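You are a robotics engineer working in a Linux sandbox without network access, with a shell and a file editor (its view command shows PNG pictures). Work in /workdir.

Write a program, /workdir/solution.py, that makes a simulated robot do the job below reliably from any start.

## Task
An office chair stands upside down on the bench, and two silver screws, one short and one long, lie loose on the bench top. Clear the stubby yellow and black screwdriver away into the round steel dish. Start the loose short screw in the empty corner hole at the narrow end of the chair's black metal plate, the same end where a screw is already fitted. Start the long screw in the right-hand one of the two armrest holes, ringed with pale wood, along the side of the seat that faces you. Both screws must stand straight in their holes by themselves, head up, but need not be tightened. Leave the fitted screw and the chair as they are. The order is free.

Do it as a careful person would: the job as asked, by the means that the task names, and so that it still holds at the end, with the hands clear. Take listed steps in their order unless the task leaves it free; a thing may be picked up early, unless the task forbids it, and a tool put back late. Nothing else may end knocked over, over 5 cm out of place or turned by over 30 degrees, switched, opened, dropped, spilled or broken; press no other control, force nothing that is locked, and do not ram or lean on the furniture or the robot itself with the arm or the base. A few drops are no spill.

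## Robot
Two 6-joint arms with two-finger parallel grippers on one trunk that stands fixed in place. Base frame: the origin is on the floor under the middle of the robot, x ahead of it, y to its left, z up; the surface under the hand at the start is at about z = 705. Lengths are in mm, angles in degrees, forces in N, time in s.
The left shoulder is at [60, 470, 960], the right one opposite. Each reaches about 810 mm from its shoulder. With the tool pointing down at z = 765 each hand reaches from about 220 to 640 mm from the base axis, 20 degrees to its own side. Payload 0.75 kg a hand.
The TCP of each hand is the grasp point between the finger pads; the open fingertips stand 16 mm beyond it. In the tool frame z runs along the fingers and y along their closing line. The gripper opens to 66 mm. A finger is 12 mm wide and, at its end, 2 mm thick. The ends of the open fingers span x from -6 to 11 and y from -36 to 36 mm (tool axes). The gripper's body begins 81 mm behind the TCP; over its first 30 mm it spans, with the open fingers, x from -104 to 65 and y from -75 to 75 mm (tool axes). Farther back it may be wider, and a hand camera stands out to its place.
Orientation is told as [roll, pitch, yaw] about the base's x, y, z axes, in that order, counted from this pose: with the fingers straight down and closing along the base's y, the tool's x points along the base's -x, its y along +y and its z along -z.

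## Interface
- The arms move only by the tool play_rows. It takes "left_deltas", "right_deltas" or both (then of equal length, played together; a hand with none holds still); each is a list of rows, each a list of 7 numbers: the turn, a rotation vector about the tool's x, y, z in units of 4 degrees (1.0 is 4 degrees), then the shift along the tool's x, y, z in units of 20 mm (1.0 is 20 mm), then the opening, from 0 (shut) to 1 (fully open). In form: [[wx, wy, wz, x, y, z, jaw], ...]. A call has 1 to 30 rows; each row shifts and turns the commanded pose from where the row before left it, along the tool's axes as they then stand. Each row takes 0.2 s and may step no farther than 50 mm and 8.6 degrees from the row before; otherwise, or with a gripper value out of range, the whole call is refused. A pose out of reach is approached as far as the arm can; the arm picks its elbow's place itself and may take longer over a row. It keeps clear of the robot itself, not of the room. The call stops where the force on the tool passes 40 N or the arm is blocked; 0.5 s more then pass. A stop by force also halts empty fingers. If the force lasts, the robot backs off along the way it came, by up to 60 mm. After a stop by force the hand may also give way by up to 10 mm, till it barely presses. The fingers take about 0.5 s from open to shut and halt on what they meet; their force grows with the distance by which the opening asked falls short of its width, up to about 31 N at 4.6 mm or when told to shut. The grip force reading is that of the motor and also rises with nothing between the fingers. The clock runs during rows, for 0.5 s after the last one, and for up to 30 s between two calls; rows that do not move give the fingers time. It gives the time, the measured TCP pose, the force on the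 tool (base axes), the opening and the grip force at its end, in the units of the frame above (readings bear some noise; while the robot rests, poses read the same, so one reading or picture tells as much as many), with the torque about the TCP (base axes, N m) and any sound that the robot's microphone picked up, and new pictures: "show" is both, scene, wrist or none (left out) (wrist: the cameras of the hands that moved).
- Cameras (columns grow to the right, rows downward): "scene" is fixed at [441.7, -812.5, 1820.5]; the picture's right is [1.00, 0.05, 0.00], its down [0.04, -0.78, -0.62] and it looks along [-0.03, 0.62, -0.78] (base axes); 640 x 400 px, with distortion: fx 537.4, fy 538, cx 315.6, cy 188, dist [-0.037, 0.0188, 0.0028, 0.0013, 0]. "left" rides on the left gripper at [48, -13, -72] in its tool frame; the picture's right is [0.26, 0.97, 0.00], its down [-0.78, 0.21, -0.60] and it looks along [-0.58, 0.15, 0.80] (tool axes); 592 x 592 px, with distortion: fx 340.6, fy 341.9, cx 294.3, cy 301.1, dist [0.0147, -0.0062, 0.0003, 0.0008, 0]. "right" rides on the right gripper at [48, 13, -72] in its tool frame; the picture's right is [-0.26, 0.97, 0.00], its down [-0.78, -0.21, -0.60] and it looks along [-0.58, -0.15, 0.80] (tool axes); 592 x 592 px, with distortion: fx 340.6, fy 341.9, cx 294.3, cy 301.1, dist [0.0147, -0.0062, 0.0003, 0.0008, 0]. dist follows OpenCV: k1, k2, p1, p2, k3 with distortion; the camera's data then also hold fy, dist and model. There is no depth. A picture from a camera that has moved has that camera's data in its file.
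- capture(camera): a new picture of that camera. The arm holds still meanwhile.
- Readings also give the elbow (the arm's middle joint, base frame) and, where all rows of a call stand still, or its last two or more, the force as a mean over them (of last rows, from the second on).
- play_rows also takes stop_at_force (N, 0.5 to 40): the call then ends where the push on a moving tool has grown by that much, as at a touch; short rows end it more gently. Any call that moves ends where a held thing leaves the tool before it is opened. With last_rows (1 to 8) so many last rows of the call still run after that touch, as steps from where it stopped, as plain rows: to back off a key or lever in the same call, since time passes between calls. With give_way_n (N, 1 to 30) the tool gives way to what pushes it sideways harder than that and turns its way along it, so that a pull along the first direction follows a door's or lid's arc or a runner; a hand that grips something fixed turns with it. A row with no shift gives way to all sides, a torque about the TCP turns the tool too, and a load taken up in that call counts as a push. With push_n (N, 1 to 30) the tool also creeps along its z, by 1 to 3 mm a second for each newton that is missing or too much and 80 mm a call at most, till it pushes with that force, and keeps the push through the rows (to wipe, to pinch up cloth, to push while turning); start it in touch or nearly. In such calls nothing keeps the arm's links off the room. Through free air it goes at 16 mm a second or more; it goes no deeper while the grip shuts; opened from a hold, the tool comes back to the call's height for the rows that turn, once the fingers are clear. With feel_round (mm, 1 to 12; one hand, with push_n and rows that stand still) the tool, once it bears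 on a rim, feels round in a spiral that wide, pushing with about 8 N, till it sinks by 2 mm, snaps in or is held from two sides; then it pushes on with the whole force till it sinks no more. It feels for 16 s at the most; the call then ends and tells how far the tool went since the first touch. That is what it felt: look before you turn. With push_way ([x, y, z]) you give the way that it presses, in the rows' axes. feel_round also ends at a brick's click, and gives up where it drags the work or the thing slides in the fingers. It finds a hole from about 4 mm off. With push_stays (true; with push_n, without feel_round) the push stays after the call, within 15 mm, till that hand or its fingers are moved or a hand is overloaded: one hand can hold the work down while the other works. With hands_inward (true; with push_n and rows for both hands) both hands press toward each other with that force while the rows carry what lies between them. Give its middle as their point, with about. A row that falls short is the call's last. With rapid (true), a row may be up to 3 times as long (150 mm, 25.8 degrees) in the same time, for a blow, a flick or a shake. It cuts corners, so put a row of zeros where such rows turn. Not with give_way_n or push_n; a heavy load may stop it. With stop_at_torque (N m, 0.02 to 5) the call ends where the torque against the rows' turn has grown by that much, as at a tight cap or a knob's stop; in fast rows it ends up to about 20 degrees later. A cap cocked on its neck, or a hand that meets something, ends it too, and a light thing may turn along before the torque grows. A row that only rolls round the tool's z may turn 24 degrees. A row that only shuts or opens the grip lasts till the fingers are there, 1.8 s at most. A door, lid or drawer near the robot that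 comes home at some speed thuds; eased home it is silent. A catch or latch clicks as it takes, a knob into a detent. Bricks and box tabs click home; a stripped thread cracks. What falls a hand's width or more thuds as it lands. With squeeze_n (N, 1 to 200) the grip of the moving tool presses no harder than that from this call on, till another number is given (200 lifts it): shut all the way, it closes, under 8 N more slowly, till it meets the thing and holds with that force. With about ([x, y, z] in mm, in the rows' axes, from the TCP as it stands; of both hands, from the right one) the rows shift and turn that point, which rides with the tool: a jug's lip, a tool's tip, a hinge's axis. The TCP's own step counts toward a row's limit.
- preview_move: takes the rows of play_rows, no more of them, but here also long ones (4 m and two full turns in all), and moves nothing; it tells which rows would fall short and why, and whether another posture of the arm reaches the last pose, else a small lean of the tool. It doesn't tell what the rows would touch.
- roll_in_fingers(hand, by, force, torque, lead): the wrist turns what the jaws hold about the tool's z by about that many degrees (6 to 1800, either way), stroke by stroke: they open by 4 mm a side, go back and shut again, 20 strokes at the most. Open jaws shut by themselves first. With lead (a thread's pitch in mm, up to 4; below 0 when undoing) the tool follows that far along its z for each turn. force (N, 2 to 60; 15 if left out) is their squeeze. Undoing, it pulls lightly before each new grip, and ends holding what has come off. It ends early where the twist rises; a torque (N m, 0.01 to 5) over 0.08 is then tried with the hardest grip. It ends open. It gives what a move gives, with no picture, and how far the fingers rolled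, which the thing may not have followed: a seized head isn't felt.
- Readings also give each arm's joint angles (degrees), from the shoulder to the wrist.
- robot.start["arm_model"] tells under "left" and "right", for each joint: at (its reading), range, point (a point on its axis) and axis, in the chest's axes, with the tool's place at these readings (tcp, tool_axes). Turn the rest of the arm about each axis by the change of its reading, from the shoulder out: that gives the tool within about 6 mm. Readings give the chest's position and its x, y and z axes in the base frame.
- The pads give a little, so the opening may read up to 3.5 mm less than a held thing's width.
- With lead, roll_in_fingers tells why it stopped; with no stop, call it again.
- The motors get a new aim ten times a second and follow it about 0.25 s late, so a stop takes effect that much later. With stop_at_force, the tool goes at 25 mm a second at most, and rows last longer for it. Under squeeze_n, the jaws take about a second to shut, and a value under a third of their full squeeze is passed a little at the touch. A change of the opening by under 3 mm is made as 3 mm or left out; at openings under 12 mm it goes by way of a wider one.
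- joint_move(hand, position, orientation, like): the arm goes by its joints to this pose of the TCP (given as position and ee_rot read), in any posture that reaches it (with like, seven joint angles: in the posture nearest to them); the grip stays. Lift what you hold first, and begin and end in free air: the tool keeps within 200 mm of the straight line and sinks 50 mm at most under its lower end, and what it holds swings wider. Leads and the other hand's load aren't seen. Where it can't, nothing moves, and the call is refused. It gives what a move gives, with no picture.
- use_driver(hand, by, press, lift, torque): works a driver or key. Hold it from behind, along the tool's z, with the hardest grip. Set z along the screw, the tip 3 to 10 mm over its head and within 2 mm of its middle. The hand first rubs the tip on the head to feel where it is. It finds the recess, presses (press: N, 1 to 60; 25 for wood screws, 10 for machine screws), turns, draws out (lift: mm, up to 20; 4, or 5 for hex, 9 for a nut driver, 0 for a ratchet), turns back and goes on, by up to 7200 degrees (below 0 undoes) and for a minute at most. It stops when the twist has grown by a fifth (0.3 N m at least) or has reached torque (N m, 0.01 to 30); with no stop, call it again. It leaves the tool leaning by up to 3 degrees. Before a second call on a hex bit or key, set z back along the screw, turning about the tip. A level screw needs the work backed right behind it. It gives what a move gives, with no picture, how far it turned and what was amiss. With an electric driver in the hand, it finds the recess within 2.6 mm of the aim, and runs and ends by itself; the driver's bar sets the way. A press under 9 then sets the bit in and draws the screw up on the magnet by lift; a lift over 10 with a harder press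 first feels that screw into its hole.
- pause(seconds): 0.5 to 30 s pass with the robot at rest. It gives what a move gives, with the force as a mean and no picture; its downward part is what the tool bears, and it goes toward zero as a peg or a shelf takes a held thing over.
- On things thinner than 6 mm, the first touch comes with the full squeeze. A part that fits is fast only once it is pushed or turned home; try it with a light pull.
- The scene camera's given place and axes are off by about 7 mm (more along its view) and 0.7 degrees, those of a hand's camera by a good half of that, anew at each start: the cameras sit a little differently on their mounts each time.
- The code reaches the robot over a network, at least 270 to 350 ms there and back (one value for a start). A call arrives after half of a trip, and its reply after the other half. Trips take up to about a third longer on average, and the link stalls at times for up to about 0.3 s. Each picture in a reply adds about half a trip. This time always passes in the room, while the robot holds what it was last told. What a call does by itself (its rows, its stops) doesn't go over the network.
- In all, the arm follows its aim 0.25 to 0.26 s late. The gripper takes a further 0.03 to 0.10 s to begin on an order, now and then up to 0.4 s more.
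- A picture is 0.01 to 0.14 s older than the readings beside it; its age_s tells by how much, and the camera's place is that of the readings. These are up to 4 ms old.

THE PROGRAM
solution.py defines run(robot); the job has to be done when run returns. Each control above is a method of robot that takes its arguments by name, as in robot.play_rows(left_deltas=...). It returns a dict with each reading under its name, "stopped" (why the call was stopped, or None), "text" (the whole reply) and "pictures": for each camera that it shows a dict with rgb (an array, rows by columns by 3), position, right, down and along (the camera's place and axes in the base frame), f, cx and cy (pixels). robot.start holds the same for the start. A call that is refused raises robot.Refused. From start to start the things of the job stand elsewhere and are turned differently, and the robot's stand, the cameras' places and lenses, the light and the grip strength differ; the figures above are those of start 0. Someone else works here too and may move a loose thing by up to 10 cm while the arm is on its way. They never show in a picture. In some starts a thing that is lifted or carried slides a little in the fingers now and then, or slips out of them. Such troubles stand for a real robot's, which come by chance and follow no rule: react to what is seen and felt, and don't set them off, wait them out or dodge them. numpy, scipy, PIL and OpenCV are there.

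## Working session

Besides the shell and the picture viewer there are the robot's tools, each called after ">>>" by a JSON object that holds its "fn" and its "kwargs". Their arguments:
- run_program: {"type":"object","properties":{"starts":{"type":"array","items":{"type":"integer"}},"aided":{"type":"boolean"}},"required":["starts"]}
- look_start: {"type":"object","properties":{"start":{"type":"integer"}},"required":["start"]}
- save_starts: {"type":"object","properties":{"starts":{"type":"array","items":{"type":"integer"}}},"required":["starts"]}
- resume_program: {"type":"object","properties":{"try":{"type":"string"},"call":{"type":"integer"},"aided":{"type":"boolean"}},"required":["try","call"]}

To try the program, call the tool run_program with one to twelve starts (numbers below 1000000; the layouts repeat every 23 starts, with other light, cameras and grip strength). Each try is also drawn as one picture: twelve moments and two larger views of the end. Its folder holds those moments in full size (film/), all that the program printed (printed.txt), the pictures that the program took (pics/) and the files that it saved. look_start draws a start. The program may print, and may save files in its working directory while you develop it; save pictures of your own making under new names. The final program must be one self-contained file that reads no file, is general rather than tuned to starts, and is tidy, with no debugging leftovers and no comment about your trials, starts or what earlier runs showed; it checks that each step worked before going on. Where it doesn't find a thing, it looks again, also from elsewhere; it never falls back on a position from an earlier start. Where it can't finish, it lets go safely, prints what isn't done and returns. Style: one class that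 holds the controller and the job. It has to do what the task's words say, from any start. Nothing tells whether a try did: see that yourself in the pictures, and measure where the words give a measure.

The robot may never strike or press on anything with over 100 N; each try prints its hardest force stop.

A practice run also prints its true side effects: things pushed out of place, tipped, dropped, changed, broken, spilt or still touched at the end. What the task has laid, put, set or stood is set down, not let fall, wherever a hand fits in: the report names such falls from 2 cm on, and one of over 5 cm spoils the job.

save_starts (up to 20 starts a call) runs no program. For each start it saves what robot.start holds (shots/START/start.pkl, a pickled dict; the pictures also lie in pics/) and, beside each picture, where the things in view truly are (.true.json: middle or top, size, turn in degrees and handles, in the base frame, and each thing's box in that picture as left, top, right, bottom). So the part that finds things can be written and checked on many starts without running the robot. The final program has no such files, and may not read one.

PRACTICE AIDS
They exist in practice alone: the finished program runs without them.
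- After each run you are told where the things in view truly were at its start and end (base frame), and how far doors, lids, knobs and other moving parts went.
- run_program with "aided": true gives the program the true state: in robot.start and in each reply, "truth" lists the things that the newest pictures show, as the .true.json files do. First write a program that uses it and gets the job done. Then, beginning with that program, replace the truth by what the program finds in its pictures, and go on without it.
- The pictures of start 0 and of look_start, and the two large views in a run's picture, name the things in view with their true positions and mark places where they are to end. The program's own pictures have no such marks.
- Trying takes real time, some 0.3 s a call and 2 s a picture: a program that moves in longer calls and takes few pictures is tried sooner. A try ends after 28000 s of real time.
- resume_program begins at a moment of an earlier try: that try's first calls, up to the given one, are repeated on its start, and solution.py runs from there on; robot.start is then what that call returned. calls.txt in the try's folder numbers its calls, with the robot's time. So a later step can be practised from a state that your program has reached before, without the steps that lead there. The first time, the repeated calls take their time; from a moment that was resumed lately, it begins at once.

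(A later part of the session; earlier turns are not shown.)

```bash
cd /workdir; cat parts/00_head.py parts/10_kin.py parts/20_motion.py
```

```text
"""Puts the stubby screwdriver into the dish and starts two screws in an upturned office chair.

Lengths are in mm and angles in degrees. A pose is a place and a matrix whose columns are the tool's axes.
"""
from itertools import product
from types import SimpleNamespace as Record

import cv2
import numpy as np
from scipy import ndimage
from scipy.optimize import least_squares
from scipy.spatial.transform import Rotation

HANDS = ('left', 'right')
OTHER = {'left': 'right', 'right': 'left'}
JOINTS = [0, 1, 3, 4, 5, 6]                  # the readings that belong to real joints
UP = np.array([0., 0., 1.])
TOOL_DOWN = np.diag([-1., 1., -1.])          # the tool's axes at roll = pitch = yaw = 0
FULL_OPENING = 66.
SLAB_FRONT, SLAB_TOP = 165., 835.            # the plate that carries the robot's shoulders
BENCH_HEIGHT = 705.                          # as told; measured before anything is touched
HEADROOM = 45.                               # kept over the bench and the seat while travelling
LEVEL_DOUBT = 12.                            # how far from its expected height a top may be felt
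FINE_STEP = .8                               # by which a held screw is lowered
RISE = 85.                                   # from how high a hand comes straight down on its work

# Balls that cover a hand, as x, y, z (tool axes) and radius.
HAND_BALLS = np.array([[0, 0, -150, 42], [0, 45, -97, 30], [0, -45, -97, 30], [30, 0, -97, 35], [-40, 0, -105, 35],
                       [-78, 0, -92, 36], [48, 0, -72, 22], [0, 28, -55, 24], [0, -28, -55, 24], [0, 0, -15, 18]], float)
# Corners of a finger, with y counted from its pad.
FINGER = np.array([[-2, 0, 16], [9, 0, 16], [-2, 2, 16], [9, 2, 16], [-10, 0, -60], [29, 0, -50], [30, 36, -50], [-10, 36, -60]])
FINGER_END = FINGER[:2].mean(0)

# The chair's build, in its own axes: the origin is the foot of its column on the upturned face of the seat,
# x runs across the seat away from the robot and y toward the plate's narrow end.
SEAT_THICKNESS = 80.
SEAT_MIDDLE, SEAT_HALF_SIDE = np.array([0, 25.]), np.array([250, 235.])
ARMREST_HOLES = np.array([[-190, -38, 0], [-172, 92, 0], [178, 88, 0], [190, -38, 0.]])    # the near right one first
PLATE_HOLE = np.array([-59, 107, 3.])
BLACK_SPOTS = np.array([[-20, -30, 0], [-15, 10, 0], [20, -60, 0], [-60, -90, 0], [-252, -90, 0], [-243, 20, 0.]])
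CLOTH_SPOTS = np.array([[-90, 0, 0], [-130, 90, 0], [-150, -130, 0], [0, -155, 0], [-150, 25, 0.]])
HANDY_SPOTS = np.array(list(product((-150, -130, -110), (0, 25, 50, 75), [0.])))    # bare cloth to lay a screw on
# Rods that cover its housing, knob and column, and one leg of the star with its castor: both ends and a radius.
CHAIR_RODS = np.array([[0, -50, 10, 0, 45, 10, 42], [0, -64, 22, 0, -82, 90, 32], [0, 0, 0, 0, 0, 330, 30.]])
LEG_RODS = np.array([[0, 0, 305, 300, 0, 343, 12], [295, 0, 360, 295, 0, 392, 22.]])
LEG_BERTH = 18.                              # added to the legs' radii, as their place is known only roughly

SCREW_LENGTHS = {'short screw': 26., 'long screw': 34.}
HOLES = {'short screw': PLATE_HOLE, 'long screw': ARMREST_HOLES[0]}
PLATE_THICKNESS, SLOT_RADIUS, SLOT_STRETCH = 3., 4., 3.
BORE_RADIUS, NUT_RADIUS, BORE_DEPTH, BORE_TURN = 3.6, 5., 5., -12.
HOLE_GRAIN = .2                              # of the maps on which the holes are looked for
SLANT = 34.                                  # a screw is taken with the fingers leaning this far toward its tip
MOST_SLOPE = 3.                              # a held screw is set down only if it is this near to upright
MOST_SWING = 14.                             # a screw that has swung this far in the fingers is taken anew
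REST_LEAN = 3.                               # by this much a screw is drawn toward a corner of its hole
MOST_LEAN = 7.                               # a screw that leans by more than this is started anew
# Where a screw's tip is tried, as offsets from the hole's seen middle: away from the camera, and sideways.
# None stands for a touch beside the hole.
AIMS = [None, (-.3, 0), (-1, 0), (.3, 0), None, (-.3, 0), (-.3, .6), (-.3, -.6), (-1.5, 0), (1, 0), (-.9, -.5), (.3, .5)]
SHANK_RADIUS, HEAD_RADIUS, HEAD_HEIGHT = 3., 6.5, 4.
HANDLE_RADIUS, BELLY = 15.5, 20.             # the screwdriver's handle is thickest this far behind its middle
DISH_RADIUS, DISH_HEIGHT, FLOOR_RADIUS, DISH_FLOOR = 69., 26., 56.5, 5.

# Postures to look round from: the wrist's place, and the tool's azimuth, tilt and roll.
OUTLOOKS = [((140, 210, 1240), 50, 10), ((140, 210, 1240), 22, 12), ((140, 210, 1240), -5, 8), ((200, 210, 1120), 20, 10, -40),
            ((190, 210, 1020), 10, 35, -90), ((190, 210, 1020), 25, 40)]
MORE_OUTLOOKS = [((150, 300, 1240), 40, 12), ((150, 130, 1240), 5, 12), ((150, 130, 1240), 65, 12), ((180, 210, 1100), -15, 20)]


def unit(v):
    v = np.asarray(v, float)
    return v / np.linalg.norm(v, axis=-1, keepdims=True)


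def length(v):
    return np.linalg.norm(v, axis=-1)


def wrap(angle):
    return (np.asarray(angle) + 180) % 360 - 180


def bearing(v):
    v = np.asarray(v)
    return np.degrees(np.arctan2(v[..., 1], v[..., 0]))


def rotation(vector):
    return Rotation.from_rotvec(vector, degrees=True).as_matrix()


def rotation_vector(matrix):
    return Rotation.from_matrix(matrix).as_rotvec(degrees=True)


def about_x(angle):
    return rotation(np.multiply.outer(angle, [1., 0., 0.]))


def about_y(angle):
    return rotation(np.multiply.outer(angle, [0., 1., 0.]))


def about_z(angle):
    return rotation(np.multiply.outer(angle, UP))


def heading(angle):
    return about_z(angle)[..., 0]


def leaning(azimuth, tilt, roll=0.):
    """Tool axes for fingers that lean from straight down toward an azimuth; at roll 0 the camera trails."""
    return about_z(azimuth) @ about_y(180 - np.asarray(tilt)) @ about_z(roll)


def combinations(*choices):
    """One array per list of choices, together holding every combination."""
    return np.array(list(product(*choices)), float).T


def disc_mean(picture, outer, inner=0.):
    """The mean round every pixel over a disc or a ring; the radii are in pixels."""
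    distance = np.hypot(*np.ogrid[-int(outer) - 1:int(outer) + 2, -int(outer) - 1:int(outer) + 2])
    weights = np.clip(outer + .5 - distance, 0, 1) * (np.clip(distance - inner + .5, 0, 1) if inner else 1)
    return cv2.filter2D(picture, -1, weights / weights.sum())


def peak(scores):
    return np.unravel_index(np.argmax(scores), scores.shape)


def sample(picture, spots):
    """A picture's values at (column, row) spots, blended between its pixels."""
    return ndimage.map_coordinates(picture, [spots[..., 1], spots[..., 0]], order=1, mode='nearest')


class ChairJob:
    """The controller of both arms, and the job."""

    def __init__(self, robot):
        self.robot = robot
        self.random = np.random.default_rng(0)
        self.sift = cv2.SIFT_create(1200, contrastThreshold=.015)
        self.arms = {hand: self.build_arm(hand) for hand in HANDS}
        self.views, self.matches = [], []
        self.bench = BENCH_HEIGHT
        self.chair = self.bare_bench = None
        self.last_seen = {}                  # where the loose things were, by name
        self.holes = {}
        self.obstacles = {}                  # upright cylinders to keep clear of, by name: the middle of the top and a radius
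        self.taken_from = None               # the pose in which the thing in the hand was picked up
        self.touched = False                 # whether a hand has come down on anything
        self.take_readings(robot.start)
        for hand, arm in self.arms.items():
            picture = robot.start['pictures'][hand]
            place, axes = self.pose(hand)
            arm.camera_place = (picture['position'] - place) @ axes
            arm.camera_axes = rotation(rotation_vector(axes.T @ np.c_[picture['right'], picture['down'], picture['along']]))

    # ------------------------------------------------------------------ kinematics

    def build_arm(self, hand):
        start = self.robot.start
        model = start['arm_model'][hand]
        points = np.array(model['point'])
        upper = points[3] - points[1]
        azimuth = -np.sign(points[1, 1]) * model['at'][0]
        return Record(sign=-np.sign(points[1, 1]), shoulder=start['chest position'] + points[1],
                      upper=length(upper), fore=length(points[5] - points[3]), hand=length(model['tcp'] - points[5]),
                      bend=np.degrees(np.arctan2(upper @ heading(azimuth), upper[2])) - model['at'][1],
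                      limits=np.array(model['range'])[JOINTS].T,
                      errors=np.zeros(12),            # of the six joint readings, the camera's place and its axes
                      command=np.array(start[hand + '_joint angles'])[JOINTS] - [0, .5, 0, 0, 0, 0],
                      jaw=1., joints=None)

    def chain(self, hand, joints):
        """Elbow, wrist, TCP and tool axes for one or many sets of joint angles."""
        arm, q = self.arms[hand], np.asarray(joints, float).T
        plane = about_z(arm.sign * q[0])
        elbow = arm.shoulder + (plane @ about_y(q[1] + arm.bend))[..., 2] * arm.upper
        forearm = plane @ about_y(q[1] + q[2])
        wrist = elbow + forearm[..., 2] * arm.fore
        axes = forearm @ about_z(arm.sign * q[3]) @ about_y(q[4]) @ about_z(arm.sign * q[5])
        return elbow, wrist, wrist + axes[..., 2] * arm.hand, axes

    def joints_for(self, hand, place, axes):
        """Joint angles for one or many poses; a pose out of reach gives a stretched elbow."""
        arm = self.arms[hand]
        wrist = place - axes[..., 2] * arm.hand - arm.shoulder
        span, a, b = length(wrist), arm.upper, arm.fore
        elbow, rise, inner = np.degrees(np.arccos(np.clip(
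            [(span ** 2 - a * a - b * b) / (2 * a * b), wrist[..., 2] / span, (span ** 2 + a * a - b * b) / (2 * a * span)],
            -1, 1)))
        rest = (about_z(bearing(wrist)) @ about_y(rise - inner + elbow)).swapaxes(-1, -2) @ axes
        return np.stack([arm.sign * bearing(wrist), rise - inner - arm.bend, elbow + arm.bend,
                         arm.sign * bearing(rest[..., 2]), np.degrees(np.arccos(np.clip(rest[..., 2, 2], -1, 1))),
                         arm.sign * bearing(rest[..., 2, :] * [-1, 1, 0])], axis=-1)

    def take_readings(self, reply):
        """Keeps a reply; the joint angles are refined by the pose, which is told more finely."""
        self.reply = reply
        for hand, arm in self.arms.items():
            told = np.array(reply[hand + '_joint angles'])[JOINTS]
            axes = Rotation.from_euler('xyz', reply[hand + '_ee_rot'], degrees=True).as_matrix() @ TOOL_DOWN
            fine = self.joints_for(hand, np.array(reply[hand + '_position']), axes)
            arm.joints = fine if np.abs(fine - told).max() < .5 else told

    def joints(self, hand):
        return self.arms[hand].joints + self.arms[hand].errors[:6]

    def pose(self, hand):
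        return self.chain(hand, self.joints(hand))[2:]

    def where(self, hand, point):
        place, axes = self.pose(hand)
        return place + axes @ point

    def width(self, hand):
        return self.reply[hand + '_width']

    # ------------------------------------------------------------------ moving

    def play(self, hand, rows, **options):
        """Plays rows of any number; tells whether all of them ran."""
        for first in range(0, len(rows), 30):
            self.take_readings(self.robot.play_rows(**{hand + '_deltas': rows[first:first + 30]}, **options))
            if self.reply['stopped']:
                self.arms[hand].command = self.arms[hand].joints
                return False
        return True

    def still_row(self, hand):
        return [0.] * 6 + [self.arms[hand].jaw]

    def rows_between(self, hand, start, goal):
        """The rows that take the command straight from one posture to another."""
        (place, next_place), (axes, next_axes) = self.chain(hand, np.array([start, goal]))[2:]
        turn, shift = rotation_vector(axes.T @ next_axes), next_place - place
        count = int(max(length(shift) / 48, length(turn) / 8.4)) + 1
        return [np.r_[turn / count / 4, shift @ axes @ rotation(turn * part / count) / count / 20, self.arms[hand].jaw].tolist()
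                for part in range(count)]

    def slack(self, hand, joints):
        """How far the command has to be behind or ahead of each joint before friction and weight let it move."""
        reach = length((self.chain(hand, joints)[1] - self.arms[hand].shoulder)[:2])
        return np.array([-.15, -1.3 - reach / 700, -.5, -.1, -.3, -.1]), np.array([.15, .5, .4, .1, .2, .1])

    def follow(self, hand, path):
        """Moves through a list of joint angles, leading each joint by its slack; tells whether the arm arrived."""
        arm = self.arms[hand]
        begin = last = arm.joints
        lead, rows = arm.command - arm.joints, []
        for joints in np.asarray(path) - arm.errors[:6]:
            behind, ahead = self.slack(hand, joints)
            command = last + lead
            lead = np.where(joints - last > .03, ahead, np.where(joints - last < -.03, behind, lead))
            rows += self.rows_between(hand, command, joints + lead)
            last = joints
        if not self.play(hand, rows + [self.still_row(hand)]):
            return False
        left_over = np.clip(last + lead - arm.joints, *self.slack(hand, arm.joints))
        arm.command = arm.joints + np.where(np.abs(arm.joints - begin) > .2, lead, left_over)
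        return np.abs(arm.joints - last).max() < 4

    def line_to(self, hand, place, axes=None, step=20.):
        """Moves straight to a pose, by so many mm a row."""
        start, start_axes = self.pose(hand)
        turn = np.zeros(3) if axes is None else rotation_vector(start_axes.T @ axes)
        count = int(max(length(place - start) / step, length(turn) / 5)) + 1
        parts = np.arange(1, count + 1)[:, None] / count
        path = self.joints_for(hand, start + (place - start) * parts, start_axes @ rotation(turn * parts))
        return self.follow(hand, path)

    def nudge(self, hand, offset, point, slacken=False):
        """Moves a point of the tool a little, sideways by the wrist and up or down by the shoulder; the other joints go slack.

        The arm ignores a very small change of its aim, so the rows go by way of a slightly higher one.
        """
        arm, fine = self.arms[hand], np.eye(6)[[1, 3, 4, 5]] / 100
        places, axes = self.chain(hand, self.joints(hand) + np.r_[np.zeros((1, 6)), fine])[2:]
        shifts = (places + axes @ point)[1:] - self.where(hand, point)
        effect = np.c_[shifts[1:, :2], rotation_vector(axes[2:] @ axes[0].T) / 10]
        behind, ahead = arm.joints + self.slack(hand, arm.joints)
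        aim = np.r_[arm.command[0], behind[1] if offset[2] > 0 else max(arm.command[1], ahead[1] - .3), arm.command[2:]]
        if slacken:
            aim[[0, 2]] = arm.joints[[0, 2]]
        aim += np.r_[offset[2] / shifts[0, 2], np.linalg.lstsq(effect.T, np.r_[offset[:2], 0, 0, 0])[0]] @ fine
        higher = aim + 3 / shifts[0, 2] * fine[0]
        rows = self.rows_between(hand, arm.command, higher) + self.rows_between(hand, higher, aim)
        arm.command = aim
        return self.play(hand, rows)

    def lift(self, hand, height):
        return self.line_to(hand, self.pose(hand)[0] + height * UP, step=12)

    def sink(self, hand, place, doubt, point, leeway, step, press=5.):
        """Lowers a point of the tool on a place till the tool bears on something, at most by the doubt under the place.

        Every new aim shakes the hand a little, so none is given while the shoulder is creeping down of itself and
        the point is bound to land within the leeway. Returns where the point has come to rest, or None if stopped.
        """
        arm, heights, lowest, pressed, self.touched = self.arms[hand], [np.inf] * 2, np.inf, 0., True
        for count in range(90):
            spot = self.where(hand, point)
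            reach = spot - arm.shoulder
            height, way = spot[2] - place[2], np.cross(np.cross(UP, reach), reach)
            heights.append(height)
            if not lowest - .3 < height < lowest + .8:
                lowest, pressed = height, 0.
            strain = np.radians(arm.command - arm.joints - self.slack(hand, arm.joints)[1])[1] * length(reach)
            if height < -doubt or max(pressed, strain - 4) > (press if height < doubt else 8):
                break
            miss = (place - spot + way * height / way[2])[:2]
            astray = height > 1 and length(miss) > leeway + height / 20 and pressed < 1.5
            down = step * (height > 5 or heights[-3] - height < step / 2)
            pressed += down
            if not (astray or down):
                self.play(hand, [self.still_row(hand)])
            elif not self.nudge(hand, np.r_[.8 * miss * astray, -down], point, count == 0):
                return None
        return self.where(hand, point)

    def come_down(self, hand, place, axes, doubt, point=np.zeros(3), leeway=1., step=1.5):
        """Goes to just above a place, and sinks from there."""
        arrived = self.line_to(hand, place + (doubt + 5) * UP - axes @ point, axes, step=10)
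        return self.sink(hand, place, doubt, point, leeway, step) if arrived else None

    def set_jaws(self, hand, opening, squeeze=200):
        """Opens or shuts the fingers, with no more than the squeeze; returns the opening at which they have come to rest."""
        self.arms[hand].jaw = float(opening / FULL_OPENING)
        self.play(hand, [self.still_row(hand)] * 4, squeeze_n=squeeze)
        return self.width(hand)
```

```bash
cd /workdir; cat parts/30_plan.py parts/40_cam.py
```

```text
    # ------------------------------------------------------------------ keeping clear

    def balls(self, hand, joints):
        """Middles and radii of balls that cover the arm, for one or many sets of joint angles."""
        arm, q = self.arms[hand], np.asarray(joints).T
        elbow, wrist, place, axes = self.chain(hand, joints)
        corner = arm.shoulder + (about_z(arm.sign * q[0]) @ about_y(q[1]))[..., 2] * 285
        middles = [arm.shoulder + (corner - arm.shoulder) * part for part in (.45, .6, .75, .88, 1)]
        middles += [elbow + (wrist - elbow) * part for part in np.linspace(0, 1, 8)]
        middles += [place + axes @ ball[:3] for ball in HAND_BALLS]
        return np.stack(middles, axis=-2), np.r_[[28] * 3, 36, 42, 50, 36, [28] * 3, [38] * 3, HAND_BALLS[:, 3]]

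    def fit(self, hand, joints):
        """Whether postures lie within the joints' ranges, with the elbow and the wrist not stretched out."""
        low, high = self.arms[hand].limits
        return ((joints > low + 4) & (joints < high - 4)).all(-1) & (np.abs(joints[..., 2] - 103) < 60) & (joints[..., 4] > 12)

    def clearance(self, hand, joints, headroom=0.):
        """The least distance from the arm to the room and to the robot, whose other arm is parked.

        The bench and the seat count as higher by the headroom, for what lies on them and what the hand holds.
        """
        points, radii = self.balls(hand, joints)
        x, z = points[..., 0], points[..., 2]
        others, other_radii = self.balls(OTHER[hand], self.parked(OTHER[hand]))
        gaps = [z - self.bench - headroom, np.hypot(np.maximum(x - SLAB_FRONT, 0), np.maximum(z - SLAB_TOP, 0)) - 5,
                length(points[..., :2]) - 45, (length(points[..., None, :] - others) - other_radii).min(-1) - 10,
                self.chair_distance(points, headroom)]
        gaps += [np.hypot(np.maximum(length(points[..., :2] - top[:2]) - radius, 0), np.maximum(z - top[2], 0))
                 for top, radius in self.obstacles.values()]
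        return np.where(self.fit(hand, joints), (np.min(gaps, axis=0) - radii).min(-1), -100)

    def chair_distance(self, points, headroom=0.):
        """The distance to the chair; as long as it hasn't been found, to wherever it could be."""
        if self.chair is None:
            x, z = points[..., 0], points[..., 2] - self.bench
            return np.minimum(np.maximum(290 - x, 375 - z), np.minimum(430 - x, z - 130))
        local = (points - self.chair.place) @ self.chair.axes
        beside = length(np.maximum(np.abs(local[..., :2] - SEAT_MIDDLE) - SEAT_HALF_SIDE + 60, 0)) - 60
        above = local[..., 2] - headroom
        seat = np.where(beside < 0, above, np.hypot(beside, np.maximum(above, 0)))
        starts, runs = self.chair.rods[:, :3], self.chair.rods[:, 3:6] - self.chair.rods[:, :3]
        offsets = local[..., None, :] - starts
        parts = np.clip((offsets * runs).sum(-1) / (runs * runs).sum(-1), 0, 1)
        radii = self.chair.rods[:, 6] + self.chair.berth * (np.arange(len(runs)) >= len(CHAIR_RODS))
        return np.minimum(seat, (length(offsets - parts[..., None] * runs) - radii).min(-1))

    def way_is_free(self, hand, start, goal, margin):
        count = int(np.abs((goal - start) * [3, 3, 2.5, 1.2, 1.2, .8]).max() / 5) + 2
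        return self.clearance(hand, np.linspace(start, goal, count)[1:], HEADROOM).min() >= margin

    def route(self, hand, goal, margin):
        """Postures that lead to the goal by free straight moves of the joints, or None."""
        start = self.joints(hand)
        margin = min(margin, self.clearance(hand, np.array([start, goal]), HEADROOM).min() - 1)
        if self.way_is_free(hand, start, goal, margin):
            return [goal]
        between = start + (goal - start) * self.random.random((2000, 6))
        between[::2, 1:3] += (self.parked(hand)[1:3] - between[::2, 1:3]) * self.random.random((1000, 1))
        stops = self.random.normal(between, self.random.uniform(.1, 1.2, (2000, 1)) * [20, 25, 25, 40, 30, 40])
        stops = stops[self.clearance(hand, stops, HEADROOM) > margin + 3]
        from_start, to_goal = [], []
        for stop in stops[np.argsort(self.effort(stops - start) + self.effort(stops - goal))][:400]:
            leaves, arrives = self.way_is_free(hand, start, stop, margin), self.way_is_free(hand, stop, goal, margin)
            if leaves and arrives:
                return [stop, goal]
            from_start += [stop] * bool(leaves)
            to_goal += [stop] * bool(arrives)
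        for first, second in sorted(product(from_start[:30], to_goal[:30]), key=lambda two: self.effort(two[0] - two[1])):
            if self.way_is_free(hand, first, second, margin):
                return [first, second, goal]
        return None

    @staticmethod
    def effort(change):
        return length(change * [2, 2, 2, 1, 1, .6])

    def travel(self, hand, goal):
        """Parks the other arm and moves this one to a posture; tells whether it arrived."""
        return self.park(OTHER[hand]) and self.go_round(hand, goal)

    def go_round(self, hand, goal):
        """Moves to a posture round all that is in the way."""
        stops = self.route(hand, goal, 20) or self.route(hand, goal, 10)
        if stops is None:
            return False
        path = [self.joints(hand)]
        for stop in stops:
            count = int(np.abs((stop - path[-1]) / [3, 3, 4, 6, 6, 7]).max()) + 2
            path += list(np.linspace(path[-1], stop, count)[1:]) + [stop]
        return self.follow(hand, path[1:])

    def drawn_back(self, hand, wrist, azimuth, tilt, roll=0.):
        """The posture with the wrist at a place on its own side; azimuth and roll count toward the other arm."""
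        arm = self.arms[hand]
        axes = leaning(arm.sign * azimuth, tilt, arm.sign * roll)
        return self.joints_for(hand, np.multiply(wrist, [1, -arm.sign, 1]) + axes[:, 2] * arm.hand, axes)

    def parked(self, hand):
        return self.drawn_back(hand, (110, 300, 1230), 75, 0)

    def is_parked(self, hand):
        return np.abs(self.joints(hand) - self.parked(hand)).max() < 5

    def park(self, hand):
        return self.is_parked(hand) or self.go_round(hand, self.parked(hand))

    def rate(self, hand, places, axes, rise):
        """How awkward poses are to which the hand comes down by the rise: infinitely, if out of reach or too near something."""
        work, entry = self.joints_for(hand, places, axes), self.joints_for(hand, places + rise * UP, axes)
        fit = self.fit(hand, work) & self.fit(hand, entry) & (np.abs(work - entry).max(-1) < 70)
        room = np.zeros(len(work))
        if fit.any():
            room[fit] = np.minimum(self.clearance(hand, work[fit]) + 8, self.clearance(hand, entry[fit], HEADROOM))
        cost = np.maximum(65 - work[:, 2], 0) / 8 + np.maximum(30 - work[:, 4], 0) / 8 + np.maximum(30 - room, 0) / 6
        return np.where(room > 13, cost, np.inf)

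    def choose(self, hand, places, axes, cost, rise=RISE):
        """The best of many poses that the hand can get to, with the posture from which it comes down; None if there is none."""
        best = Record(cost=np.inf)
        for some in np.array_split(np.argsort(cost), len(cost) // 600 + 1):
            if cost[some].min(initial=np.inf) >= best.cost:
                break
            total = cost[some] + self.rate(hand, places[some], axes[some], rise)
            if total.min() < best.cost:
                index = some[total.argmin()]
                best = Record(hand=hand, place=places[index], axes=axes[index], cost=total.min(),
                              entry=self.joints_for(hand, places[index] + rise * UP, axes[index]))
        return best if np.isfinite(best.cost) else None

    # ------------------------------------------------------------------ pictures and self-calibration

    def photograph(self, hand):
        self.play(hand, [self.still_row(hand)], show='wrist')
        return self.view_from(hand, self.reply['pictures'][hand])

    def view_from(self, hand, picture):
        lens = np.array([[picture['f'], 0, picture['cx']], [0, picture['fy'], picture['cy']], [0, 0, 1]])
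        colours = np.float32(picture['rgb'])
        return Record(hand=hand, joints=self.arms[hand].joints, width=self.width(hand), rgb=picture['rgb'],
                      shade=np.log(cv2.GaussianBlur(colours[..., 0], (0, 0), .6) + 25),
                      warmth=np.log(cv2.GaussianBlur(colours, (0, 0), .9) + 12) @ np.float32([2.5, .4, -2.5]),
                      lens=lens, distortion=np.array(picture['dist'], float))

    def camera(self, hand, joints, errors=None):
        """The place and axes of a hand's camera at these joint readings."""
        arm = self.arms[hand]
        errors = arm.errors if errors is None else errors
        place, axes = self.chain(hand, joints + errors[:6])[2:]
        return place + axes @ (arm.camera_place + errors[6:9]), axes @ rotation(errors[9:]) @ arm.camera_axes

    def pixels(self, view, points):
        """Where points of the room lie in a picture; far outside it if they are behind the camera."""
        place, axes = self.camera(view.hand, view.joints)
        local = (points - place) @ axes
        x, y = np.moveaxis(np.clip(local[..., :2] / np.maximum(local[..., 2:], 1e-3), -5, 5), -1, 0)
        k1, k2, p1, p2 = view.distortion[:4]
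        square = np.minimum(x * x + y * y, 2)
        gain = 1 + k1 * square + k2 * square ** 2
        bent = np.stack([x * gain + 2 * p1 * x * y + p2 * (square + 2 * x * x),
                         y * gain + 2 * p2 * x * y + p1 * (square + 2 * y * y)], axis=-1)
        return bent * np.diag(view.lens)[:2] + view.lens[:2, 2]

    def free_sight(self, view, margin):
        """A mask of the pixels that the hand's own fingers don't hide."""
        mask = np.ones(view.rgb.shape[:2], np.uint8)
        place, axes = self.chain(view.hand, view.joints + self.arms[view.hand].errors[:6])[2:]
        for side in (-1, 1):
            corners = (FINGER + [0, view.width / 2, 0]) * [1, side, 1]
            outline = cv2.convexHull(self.pixels(view, place + corners @ axes.T).astype(np.int32))
            cv2.fillPoly(mask, [outline], 0)
            cv2.polylines(mask, [outline], True, 0, 2 * margin + 1)
        return mask

    def from_above(self, view, middle, reach, grain):
        """A picture redrawn as a map of the level square round a point, and a mask of what it really shows."""
        points = self.grid(middle, reach, grain)
        spots = self.pixels(view, points).astype(np.float32)
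        seen = cv2.remap(self.free_sight(view, 5), spots, None, cv2.INTER_NEAREST)
        return cv2.remap(view.rgb, spots, None, cv2.INTER_LINEAR, borderMode=cv2.BORDER_REPLICATE).astype(np.float32), seen > 0

    def mosaic(self, views, middle, reach, grain):
        """The points of a level square, and their colour as most pictures show it, with 1 for a middling grey."""
        points = self.grid(middle, reach, grain)
        layers = []
        for view in views:
            picture, seen = self.from_above(view, middle, reach, grain)
            seen &= unit(self.camera(view.hand, view.joints)[0] - points)[..., 2] > .3
            grey = np.percentile(view.rgb[self.free_sight(view, 5) > 0], 30, axis=0) + 5
            layers.append(np.where(seen[..., None], (picture + 5) / np.float32(grey), np.inf))
        layers = np.sort(layers, axis=0)
        count = np.isfinite(layers).sum(0, keepdims=True)
        halves = [np.take_along_axis(layers, np.maximum(index, 0), 0)[0] for index in ((count - 1) // 2, count // 2)]
        return points, np.where(count[0] > 0, np.mean(halves, axis=0), 1)

    @staticmethod
    def grid(middle, reach, grain):
        steps = np.arange(-round(reach / grain), round(reach / grain) + 1) * grain
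        return middle + np.stack(np.broadcast_arrays(steps[:, None], steps, 0), axis=-1)

    def remember(self, view):
        """Adds a picture to those that calibrate the arms, with the spots that it shares with earlier ones."""
        grey = cv2.GaussianBlur(cv2.cvtColor(view.rgb, cv2.COLOR_RGB2GRAY), (0, 0), .8)
        spots, looks = self.sift.detectAndCompute(cv2.createCLAHE(3, (4, 4)).apply(grey), self.free_sight(view, 25))
        if len(spots) < 20:
            return view
        flat = cv2.undistortPoints(np.array([[spot.pt] for spot in spots]), view.lens, view.distortion)[:, 0]
        view.rays = np.c_[flat, np.ones(len(flat))]
        view.looks = np.sqrt(looks / looks.sum(1, keepdims=True))
        for index, earlier in enumerate(self.views):
            likeness = view.looks @ earlier.looks.T
            here, there = np.arange(len(likeness)), likeness.argmax(1)
            second, best = np.partition(likeness, -2)[:, -2:].T
            good = (likeness.argmax(0)[there] == here) & (1 - best < .64 * (1 - second))
            good &= length(view.rays - earlier.rays[there]) > .01
            if good.sum() >= 12:
                one, two = view.rays[good], earlier.rays[there[good]]
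                agree = cv2.findEssentialMat(one[:, :2], two[:, :2], np.eye(3), cv2.RANSAC, .999, .004)[1]
                if agree is not None and agree.sum() >= 10:
                    kept = self.random.permutation(np.flatnonzero(agree))[:60]
                    self.matches += [(len(self.views), index, *one[k], *two[k]) for k in kept]
        self.views.append(view)
        return view

    def match_rays(self, errors):
        """Origins and directions of the two rays of every shared spot, for these errors of both arms."""
        places, axes = np.zeros((len(self.views), 3)), np.zeros((len(self.views), 3, 3))
        for hand, arm_errors in zip(HANDS, errors.reshape(2, 12)):
            own = [index for index, view in enumerate(self.views) if view.hand == hand]
            places[own], axes[own] = self.camera(hand, np.array([self.views[k].joints for k in own]), arm_errors)
        table = self.match_table
        return [(places[index], unit(np.einsum('nij,nj->ni', axes[index], rays)))
                for index, rays in ((table[:, 0].astype(int), table[:, 2:5]), (table[:, 1].astype(int), table[:, 5:]))]

    def calibrate(self):
        """Finds the errors of the joint readings and camera mounts that make the rays to each shared spot meet."""
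        self.match_table = np.array(self.matches)
        expected = np.tile([.7, .7, .7, 1.5, 2.5, 1.5, 5, 5, 5, .4, .4, .4], 2)

        def misses(errors, tolerance):
            (place, one), (other_place, two) = self.match_rays(errors)
            base = unit(other_place - place)
            normal = np.cross(base, one)
            miss = 340 * (normal * two).sum(1) / np.hypot(length(normal), length(np.cross(base, two)) + 1e-3)
            return np.r_[np.sign(miss) * np.sqrt(np.log1p((miss / tolerance) ** 2)), errors / expected]

        errors = np.concatenate([arm.errors for arm in self.arms.values()])
        for tolerance in (1,) if errors.any() else (20, 4, 1):
            errors = least_squares(misses, errors, x_scale=expected, args=(tolerance,), ftol=1e-5, max_nfev=25).x
        for arm, arm_errors in zip(self.arms.values(), errors.reshape(2, 12)):
            arm.errors = arm_errors
```

```bash
cd /workdir; cat parts/50_find.py
```

```text
    # ------------------------------------------------------------------ finding things

    @staticmethod
    def lay_pattern(points, cues, turns):
        """Where and how turned a pattern scores highest; a cue is a map, spots of the pattern and their weights."""
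        grain = points[1, 0, 0] - points[0, 0, 0]
        best = Record(score=-np.inf)
        for turn in turns:
            score = sum(weight * np.roll(cue, -np.round(about_z(turn)[:2, :2] @ spot[:2] / grain).astype(int), (0, 1))
                        for cue, spots, weights in cues for spot, weight in zip(spots, weights))
            if score.max() > best.score:
                best = Record(score=score.max(), heading=turn, axes=about_z(turn), place=points[peak(score)])
        return best

    def find_chair(self):
        """Lays the pattern of pale armrest holes, black parts and grey cloth on a map of the seat's level."""
        points, colour = self.mosaic(self.views, np.array([620, 0, self.bench + SEAT_THICKNESS]), 600, 3.)
        pale, shade = np.log(colour.min(2)), disc_mean(np.log(colour.mean(2)), 3)
        wood = np.clip(disc_mean(pale, 3) - np.maximum(disc_mean(pale, 13, 8), -.3), 0, .6)
        chair = self.lay_pattern(points, [(wood, ARMREST_HOLES, [1.5, 2, .7, .4]),
                                          (np.clip(-shade, -.3, .5), BLACK_SPOTS, [.5] * 6),
                                          (.2 - np.clip(np.abs(shade - .1), .2, .8), CLOTH_SPOTS, [.7] * 5)], range(-70, 71))
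        chair.rods = np.vstack([CHAIR_RODS] + [self.leg(turn) for turn in range(0, 360, 12)])
        chair.berth = LEG_BERTH
        return chair if chair.score > 2 else None

    @staticmethod
    def leg(turn):
        return np.c_[LEG_RODS[:, :3] @ about_z(turn).T, LEG_RODS[:, 3:6] @ about_z(turn).T, LEG_RODS[:, 6]]

    def find_legs(self):
        """Turns the five legs until they lie on the dark bars that the pictures show above the seat."""
        turns = np.arange(360)
        axis = LEG_RODS[0, :3] + np.linspace(.4, .95, 12)[:, None] * (LEG_RODS[0, 3:6] - LEG_RODS[0, :3])
        points = self.chair.place + axis @ (self.chair.axes @ about_z(turns)).swapaxes(1, 2)
        total, count = np.zeros(360), np.zeros(360)
        for view in self.views:
            sight = points - self.camera(view.hand, view.joints)[0]
            across = 34 * unit(np.cross(sight, points[:, -1:] - points[:, :1]))
            spots = self.pixels(view, np.array([points, points + across, points - across]))
            seen = (sample(np.pad(self.free_sight(view, 8)[1:-1, 1:-1], 1), spots) > 0).all(0)
            on, above, below = sample(view.shade, spots)
            total += (seen * np.clip(np.minimum(above, below) - on, -.3, 1)).sum(1)
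            count += seen.sum(1)
        scores = total.reshape(5, 72).sum(0) / (count.reshape(5, 72).sum(0) + 20)
        scores = ndimage.gaussian_filter1d(scores, 2, mode='wrap')
        return scores.argmax(), scores.max()

    def find_dish(self, views):
        """The dish: the round edges of its bright rim and floor, each looked for at its own height."""
        distances = self.grid(np.zeros(3), DISH_RADIUS + 10, 2.)[..., :2]
        outward, distances = unit(distances + 1e-6), length(distances)
        scores = []
        for height, edges in (DISH_HEIGHT, ((DISH_RADIUS - 7, 1), (DISH_RADIUS - 1, -1))), (DISH_FLOOR, ((FLOOR_RADIUS, -1),)):
            points, colour = self.mosaic(views, np.array([380, 0, self.bench + height]), 480, 2.)
            slopes = np.stack(np.gradient(np.log(colour.mean(2))), axis=-1)
            slopes *= (ndimage.minimum_filter((colour != 1).any(2), 3) / (length(slopes) + .06))[..., None]
            ring = sum(sign * np.exp(-((distances - radius) / 3) ** 2) for radius, sign in edges)
            scores.append(sum(cv2.filter2D(slopes[..., k], -1, ring * outward[..., k]) for k in (0, 1)) / np.abs(ring).sum())
        score = np.sqrt(np.prod(np.maximum(scores, 0), axis=0)) * (self.chair_distance(points) > DISH_RADIUS / 2)
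        return [Record(name='dish', place=points[peak(score)] - DISH_FLOOR * UP, score=score.max())] * int(score.max() > .15)

    def find_driver(self, views, near, reach):
        """The stubby screwdriver on a level top: a yellow belly between black collars and yellow rings, then bright steel."""
        points, colour = self.mosaic(views, near + 1.3 * HANDLE_RADIUS * UP, reach + 70, 1.5)
        red, green, blue = np.moveaxis(np.log(np.float32(colour)), 2, 0)
        yellow = np.clip(5 * (np.minimum(red, green) - blue - np.abs(red - green) / 2 - .3), 0, 1)
        yellow[~self.lies_at(points, near[2], 20)] = 0
        steel = np.clip(disc_mean(blue, 2) - disc_mean(blue, 8, 5), 0, .5) * (disc_mean(yellow, 25) > .01)
        belly = [(-5, -7), (-5, 7), (4, -7), (4, 7), (12, -4), (12, 4)]
        rings = [(-27.5, -8), (-27.5, 0), (-27.5, 8), (30, -4), (30, 4)]
        plain = [(-19, -8), (-19, 0), (-19, 8), (0, -23), (0, 23), (20, -18), (20, 18), (42, 0), (42, -14), (42, 14), (-42, 0)]
        driver = self.lay_pattern(points, [(np.minimum(disc_mean(yellow, 3.5), .5), belly, [1] * 6),
                                           (np.minimum(disc_mean(yellow, 2), .15), rings, [2] * 5),
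                                           (disc_mean(yellow, 1.5), plain, [-1] * 11),
                                           (steel, [(38, 0), (47, 0)], [.7, .7])], range(0, 360, 4))
        driver.place = np.r_[driver.place[:2], near[2]]
        return [Record(name='screwdriver', place=driver.place, heading=driver.heading, score=driver.score,
                       grip=driver.place + HANDLE_RADIUS * UP, bank=24., opening=54., width=31.)] * int(driver.score > 3)

    def find_bare_bench(self, near):
        """Points of the bench with room round them: it looks there as it does round a point that is known to be on it."""
        points, colour = self.mosaic(self.views, np.array([400, 0, self.bench]), 480, 6.)
        shade = cv2.GaussianBlur(np.log(colour), (0, 0), 1)
        shade -= np.median(shade[length(points - near) < 70], axis=0)
        plain = (np.abs(shade.mean(2)) < .4) & (np.ptp(shade, axis=2) < .15) & (colour != 1).any(2)
        plain &= (self.chair_distance(points) > 0) & (points[..., 0] > SLAB_FRONT + 40)
        return points[ndimage.distance_transform_edt(plain, 6.) > 45]

    def climb(self, score, start, spread, rounds=7, count=500):
        """The numbers near a first guess that score highest, found by narrowing down on the best of random ones."""
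        mean, scatter = np.array(start, float), np.diag(np.square(spread))
        for _ in range(rounds):
            guesses = self.random.multivariate_normal(mean, scatter, count)
            best = guesses[np.argsort(-score(guesses))[:count // 16]]
            mean, scatter = best.mean(0), np.cov(best.T) + scatter / 12
        return mean

    def outline_match(self, view, tips, axes, parts, blur):
        """How clearly a picture shows the outline of screws with these tips and axes.

        The parts are runs of outline points, each told by its distance from the tip, radius and angle round the
        axis. A point counts by the step across it, looked for at least blur mm to either side: a step in brightness
        or, on the bluish bench, in colour.
        """
        picture = view.warmth if tips[..., 2].mean() < self.bench + SEAT_THICKNESS / 2 else view.shade
        sight = tips + 12 * axes - self.camera(view.hand, view.joints)[0]
        step = max(blur, 1.2 * length(sight).mean() / view.lens[0, 0])
        sight = unit(sight)
        across = unit(np.cross(axes, sight))
        upward = np.cross(sight, across)
        backward = np.cross(across, axes) * np.sign((axes * sight).sum(-1, keepdims=True))
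        tips, axes, across, upward, backward = (v[:, None, None] for v in (tips, axes, across, upward, backward))
        along, radius, angle = np.moveaxis(parts[..., None], -2, 0)
        cosine, sine = np.cos(np.radians(angle)), np.sin(np.radians(angle))
        edge = tips + along * axes + radius * (cosine * across + sine * backward)
        spots, outer = self.pixels(view, np.array([edge, edge + step * (cosine * across - sine * upward)]))
        inside, outside, beyond = (sample(picture, spots + (outer - spots) * k) for k in (-1, 1, 2.5))
        steps = np.maximum(inside - outside, .7 * (outside - inside)) - .7 * np.abs(outside - beyond)
        return np.exp(np.log(np.clip(steps.mean(-1), -.02, .7) + .06).mean(-1)) - .06

    @staticmethod
    def outline(size, shank, tip=True, head=True):
        """The parts of a screw's outline that can be seen: a stretch of the shank, and perhaps the two ends."""
        run = np.linspace(0, 1, 7)
        low, high = shank
        parts = [(low + (high - low) * (half + run) / 2, SHANK_RADIUS, side) for half in (0, 1) for side in (0, 180)]
        if tip:
            parts += [(0, SHANK_RADIUS - .4, first + 50 * run) for first in (40, 90)]
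        if head:
            parts += [(size - 3, HEAD_RADIUS - .2, side + 90 * (run - .5)) for side in (0, 180)]
            parts += [(size - 1.3, HEAD_RADIUS - 1.2, -50 - 80 * run)]
        return np.array([np.stack(np.broadcast_arrays(*part, run)[:3], axis=-1) for part in parts])

    @staticmethod
    def lying(guesses, size):
        """Tips and axes of screws that lie on a level top, given the point under their middle and their heading."""
        slope = (HEAD_RADIUS - SHANK_RADIUS) / (size - 3)
        axes = unit(slope * UP - heading(guesses[..., 3]))
        return guesses[..., :3] + (SHANK_RADIUS + slope * size / 2) * UP - axes * size / 2, axes

    def lying_screw(self, name, place, direction, score=0.):
        size = SCREW_LENGTHS[name]
        tip, axis = self.lying(np.r_[place, direction], size)
        return Record(name=name, place=place, heading=direction, score=score, tip=tip, axis=axis,
                      grip=tip + axis * (size - HEAD_HEIGHT / 2), bank=12., opening=30., width=11.3)

    def fit_lying_screw(self, name, views, near, spread=2.5, directions=(-180, 180)):
        """How a screw best fits the pictures round a point of a level top, with its heading within a range."""
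        size = SCREW_LENGTHS[name]
        parts = self.outline(size, (1.5, size - 7))
        beyond = [self.outline(size, shank, tip=False, head=False) for shank in ((-9, -2), (size + 2, size + 9))]

        def score(guesses, blur, parts=parts):
            return np.mean([self.outline_match(view, *self.lying(guesses, size), parts, blur) for view in views], axis=0)

        rise = 1.5 if len(views) > 1 else .001
        rough = np.column_stack([near + self.random.normal(0, [spread, spread, rise], (3000, 3)), self.random.uniform(*directions, 3000)])
        first = rough[score(rough, 1.5).argmax()]
        fits = [self.climb(lambda guesses: score(guesses, 1.), first + [0, 0, 0, turn], [2, 2, rise, 8], 4, 300) for turn in (0, 180)]
        fits = np.array([self.climb(lambda guesses: score(guesses, 0), fit, [.6, .6, rise / 2, 2], 4, 200) for fit in fits])
        scores = score(fits, 0) - .7 * np.max([score(fits, 0, end) for end in beyond], axis=0)
        return self.lying_screw(name, fits[scores.argmax(), :3], fits[scores.argmax(), 3], scores.max())

    def sight_head(self, name, view, mouth, axis):
        """The line of sight to the head of a screw that stands in a hole roughly along an axis; the eye is told from the hole."""
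        size, depth = SCREW_LENGTHS[name], self.holes[name].depth
        parts = self.outline(size, (depth + 1.5, size - 7), tip=False)
        eye, middle = self.camera(view.hand, view.joints)[0], mouth + axis * (size / 2 - depth)
        across = unit(np.cross(axis, middle - eye))

        def moved(guesses):
            axes = unit(axis + np.tan(np.radians(guesses[..., 2:])) * across)
            return middle + guesses[..., :2] @ [across, axis] - axes * size / 2, axes

        rough = self.climb(lambda guesses: self.outline_match(view, *moved(guesses), parts, .8), np.zeros(3), [2, 2.5, 8], 4, 1000)
        fit = self.climb(lambda guesses: self.outline_match(view, *moved(guesses), parts, 0), rough, [.5, .7, 2], 5, 300)
        tip, axis = moved(fit[None])
        return Record(eye=eye - mouth, way=unit(tip[0] + axis[0] * (size - HEAD_HEIGHT / 2) - eye),
                      score=self.outline_match(view, tip, axis, parts, 0)[0])

    def find_tip(self, views, tip, axis):
        """Where a held screw really ends, and how clearly, given roughly where it is in the last of some pictures.

        It is the patch of the tip's shape that is, in all of them, most unlike what they show on both sides of it.
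        """
        sight = unit(tip - self.camera(views[-1].hand, views[-1].joints)[0])
        across = unit(np.cross(axis, sight))
        along, aside = np.arange(-90, 130)[:, None] / 10, np.arange(-65, 66) / 10
        spots = np.float32(self.pixels(views[-1], tip + along[..., None] * axis + aside[:, None] * across))
        strips = np.log([cv2.GaussianBlur(cv2.remap(view.rgb, spots, None, cv2.INTER_LINEAR) + 25., (0, 0), 2) for view in views])
        strips -= np.linspace(strips[:, :, :10].mean(2), strips[:, :, -10:].mean(2), len(aside), axis=2)
        unlike = np.hypot(strips.mean(-1), 4 * (strips[..., 0] - strips[..., 2])).min(0)
        unlike /= unlike + .4 * unlike[140:, 40:-40].mean() + .01
        shank, rows = np.abs(aside[20:-20]) < SHANK_RADIUS, along[60:150]
        bulge = abs(sight @ axis) / length(np.cross(sight, axis)) * np.sqrt(np.maximum((SHANK_RADIUS - .5) ** 2 - aside[20:-20] ** 2, 0))
        inside = shank & (rows > -bulge)
        nearness = np.exp(-(ndimage.distance_transform_edt(inside) + ndimage.distance_transform_edt(~inside)) ** 2 / 150)
        weights = sum(share * nearness * part / (nearness * part).sum() for share, part in ((1, inside), (-.5, ~shank), (-.5, shank & ~inside)))
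        score = cv2.matchTemplate(np.float32(unlike), np.float32(weights), cv2.TM_CCORR)
        row, column = peak(score)
        return tip + along[30 + row] * axis + aside[45 + column] * across, score.max()

    def sees(self, view, point, room=10.):
        spots = self.pixels(view, point + room * np.array([[1, 0, 0], [-1, 0, 0], [0, 1, 0], [0, -1, 0], [0, 0, 0]]))
        return sample(np.pad(self.free_sight(view, 3)[1:-1, 1:-1], 1), spots).all()

    def find_screws(self, views, near, reach):
        """The screws that lie on a level top."""
        points, colour = self.mosaic(views, near + 4 * UP, reach + 35, 1.5)
        shade = np.log(colour.mean(2))
        detail = np.abs(cv2.GaussianBlur(shade, (0, 0), .7) - cv2.GaussianBlur(shade, (0, 0), 3))
        glint = disc_mean(detail, 9) / (disc_mean(detail, 22, 14) + .015)
        glint[~self.lies_at(points, near[2], 8) | (points[..., 0] < SLAB_FRONT + 10) | (length(points - near) > 1.4 * reach)] = 0
        glint[ndimage.distance_transform_edt(disc_mean(colour[..., 0] - 2 * colour[..., 2], 2) < 0, 1.5) < 20] = 0
        for top, radius in self.obstacles.values():
            glint[length((points - top)[..., :2]) < radius + 15] = 0
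        screws = []
        for _ in range(2 + int(reach // 80)):
            if glint.max() <= 0:
                break
            spot = points[peak(glint)]
            glint[length(points - spot) < 25] = 0
            close = sorted((view for view in views if self.sees(view, spot)),
                           key=lambda view: length(self.camera(view.hand, view.joints)[0] - spot))[:4]
            if close:
                best = max((self.fit_lying_screw(name, close, spot - 4 * UP) for name in SCREW_LENGTHS), key=lambda fit: fit.score)
                screws += [best] * int(best.score > .12 and self.is_silver(close, np.linspace(best.tip, best.grip, 12)))
        return screws

    def is_silver(self, views, points):
        red, _, blue = np.mean([sample(np.float32(view.rgb[..., k]), self.pixels(view, points)) for view in views for k in range(3)],
                               axis=1).reshape(-1, 3).mean(0)
        return red > 75 and abs(np.log((red + 10) / (blue + 10))) < .2

    def level_under(self, points, margin=0.):
        """The level of the seat or of the bench, whichever lies under these points; the seat counts as wider by the margin."""
        return self.bench + SEAT_THICKNESS * (self.chair_distance(points * [1, 1, 0] + (self.bench + 10) * UP) < margin)

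    def lies_at(self, points, level, margin):
        return np.abs(self.level_under(points, margin) - level) < SEAT_THICKNESS / 2

    def find(self, name, views, near, reach):
        """What looks like the named thing in these pictures, on the bench or the seat round a point, the clearest first."""
        if name == 'dish':
            return self.find_dish(views)
        finder = self.find_driver if name == 'screwdriver' else self.find_screws
        found = [thing for level in (self.bench, self.bench + SEAT_THICKNESS) for thing in finder(views, np.r_[near[:2], level], reach)]
        return sorted((thing for thing in found if thing.name == name), key=lambda thing: -thing.score / (1 + length(thing.place - near) / 200))

    def nut_scores(self, picture, spots):
        """How well the edges round each point of a map follow the two circles of a nut in the wood."""
        shades = np.log(cv2.GaussianBlur(picture, (0, 0), 1) + 25)
        down, across = np.gradient(np.dstack([shades.mean(2), 1.5 * (shades[..., 0] - shades[..., 2])]), HOLE_GRAIN, axis=(0, 1))
        edges = ((down + 1j * across) ** 2).sum(-1) / ((down ** 2 + across ** 2).sum(-1) + .01)
        rings = sum(np.exp(-((length(spots) - radius) / .3) ** 2) for radius in (BORE_RADIUS, NUT_RADIUS))
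        rings = rings / rings.sum() * np.exp(2j * np.radians(bearing(spots)))
        return cv2.filter2D(edges.real, -1, rings.real) + cv2.filter2D(edges.imag, -1, rings.imag)

    def slot_scores(self, picture, spots, view, near):
        """How well the shades round each point of a map are accounted for by a dark-walled slot with a nut under it."""
        sight = near - self.camera(view.hand, view.joints)[0]
        under = spots - PLATE_THICKNESS * sight[:2] / sight[2]
        top, bottom = (length(np.maximum(np.abs(u @ self.chair.axes[:2, :2]) - [0, SLOT_STRETCH], 0)) - SLOT_RADIUS
                       for u in (spots, under))
        window, inside = top < 3, (top < 0) & (bottom < 0)
        regions = [(top < -.4) & ~inside, np.abs(top) < .4] + [inside & (length(under) < radius) for radius in (99, NUT_RADIUS, BORE_RADIUS)]
        blur = np.exp(-.8 * length(spots @ (self.pixels(view, near + np.eye(3)[:2]) - self.pixels(view, near))) ** 2)
        layers = [np.ones(window.shape), spots[..., 0], spots[..., 1]]
        layers += [cv2.filter2D(np.float64(region), -1, blur / blur.sum()) for region in regions if region.sum() > 20]
        basis, mixing = np.linalg.qr(np.array(layers)[:, window].T)
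        kernels = np.zeros((len(layers), *window.shape))
        kernels[:, window] = basis.T
        shades = np.log(np.float64(picture) + 25)
        shares = np.array([cv2.filter2D(shades, -1, kernel) for kernel in kernels])
        total = cv2.filter2D((shades ** 2).sum(-1), -1, np.float64(window)) - (shares[:3] ** 2).sum((0, -1))
        dark_wall = np.tensordot(np.linalg.pinv(mixing)[3], shares.sum(-1), 1) < 0
        return dark_wall * (shares[3:] ** 2).sum((0, -1)) / (total + .005 * window.sum())

    def find_hole(self, name, view, near, reach):
        """The line of sight to a screw's hole, and its place on the level of the point near it; None if it isn't seen."""
        spots, points = self.grid(np.zeros(3), 11, HOLE_GRAIN)[..., :2], self.grid(near, reach + 11, HOLE_GRAIN)
        picture, seen = self.from_above(view, near, reach + 11, HOLE_GRAIN)
        score = self.nut_scores(picture, spots) / .38 if name == 'long screw' else self.slot_scores(picture, spots, view, near) / .5
        score *= (length(points - near) < reach) & ndimage.minimum_filter(seen, int(14 / HOLE_GRAIN))
        eye, place = self.camera(view.hand, view.joints)[0], points[peak(score)]
        return Record(eye=eye, way=unit(place - eye), place=place, score=score.max()) if score.max() > 1 else None

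    @staticmethod
    def crossing(sights):
        """The point nearest to some lines of sight, and by how much the worst of them misses it."""
        across = np.array([np.eye(3) - np.outer(sight.way, sight.way) for sight in sights])
        eyes = np.array([sight.eye for sight in sights])
        point = np.linalg.lstsq(across.sum(0), np.einsum('nij,nj->i', across, eyes))[0]
        return point, length(np.einsum('nij,nj->ni', across, point - eyes)).max()
```

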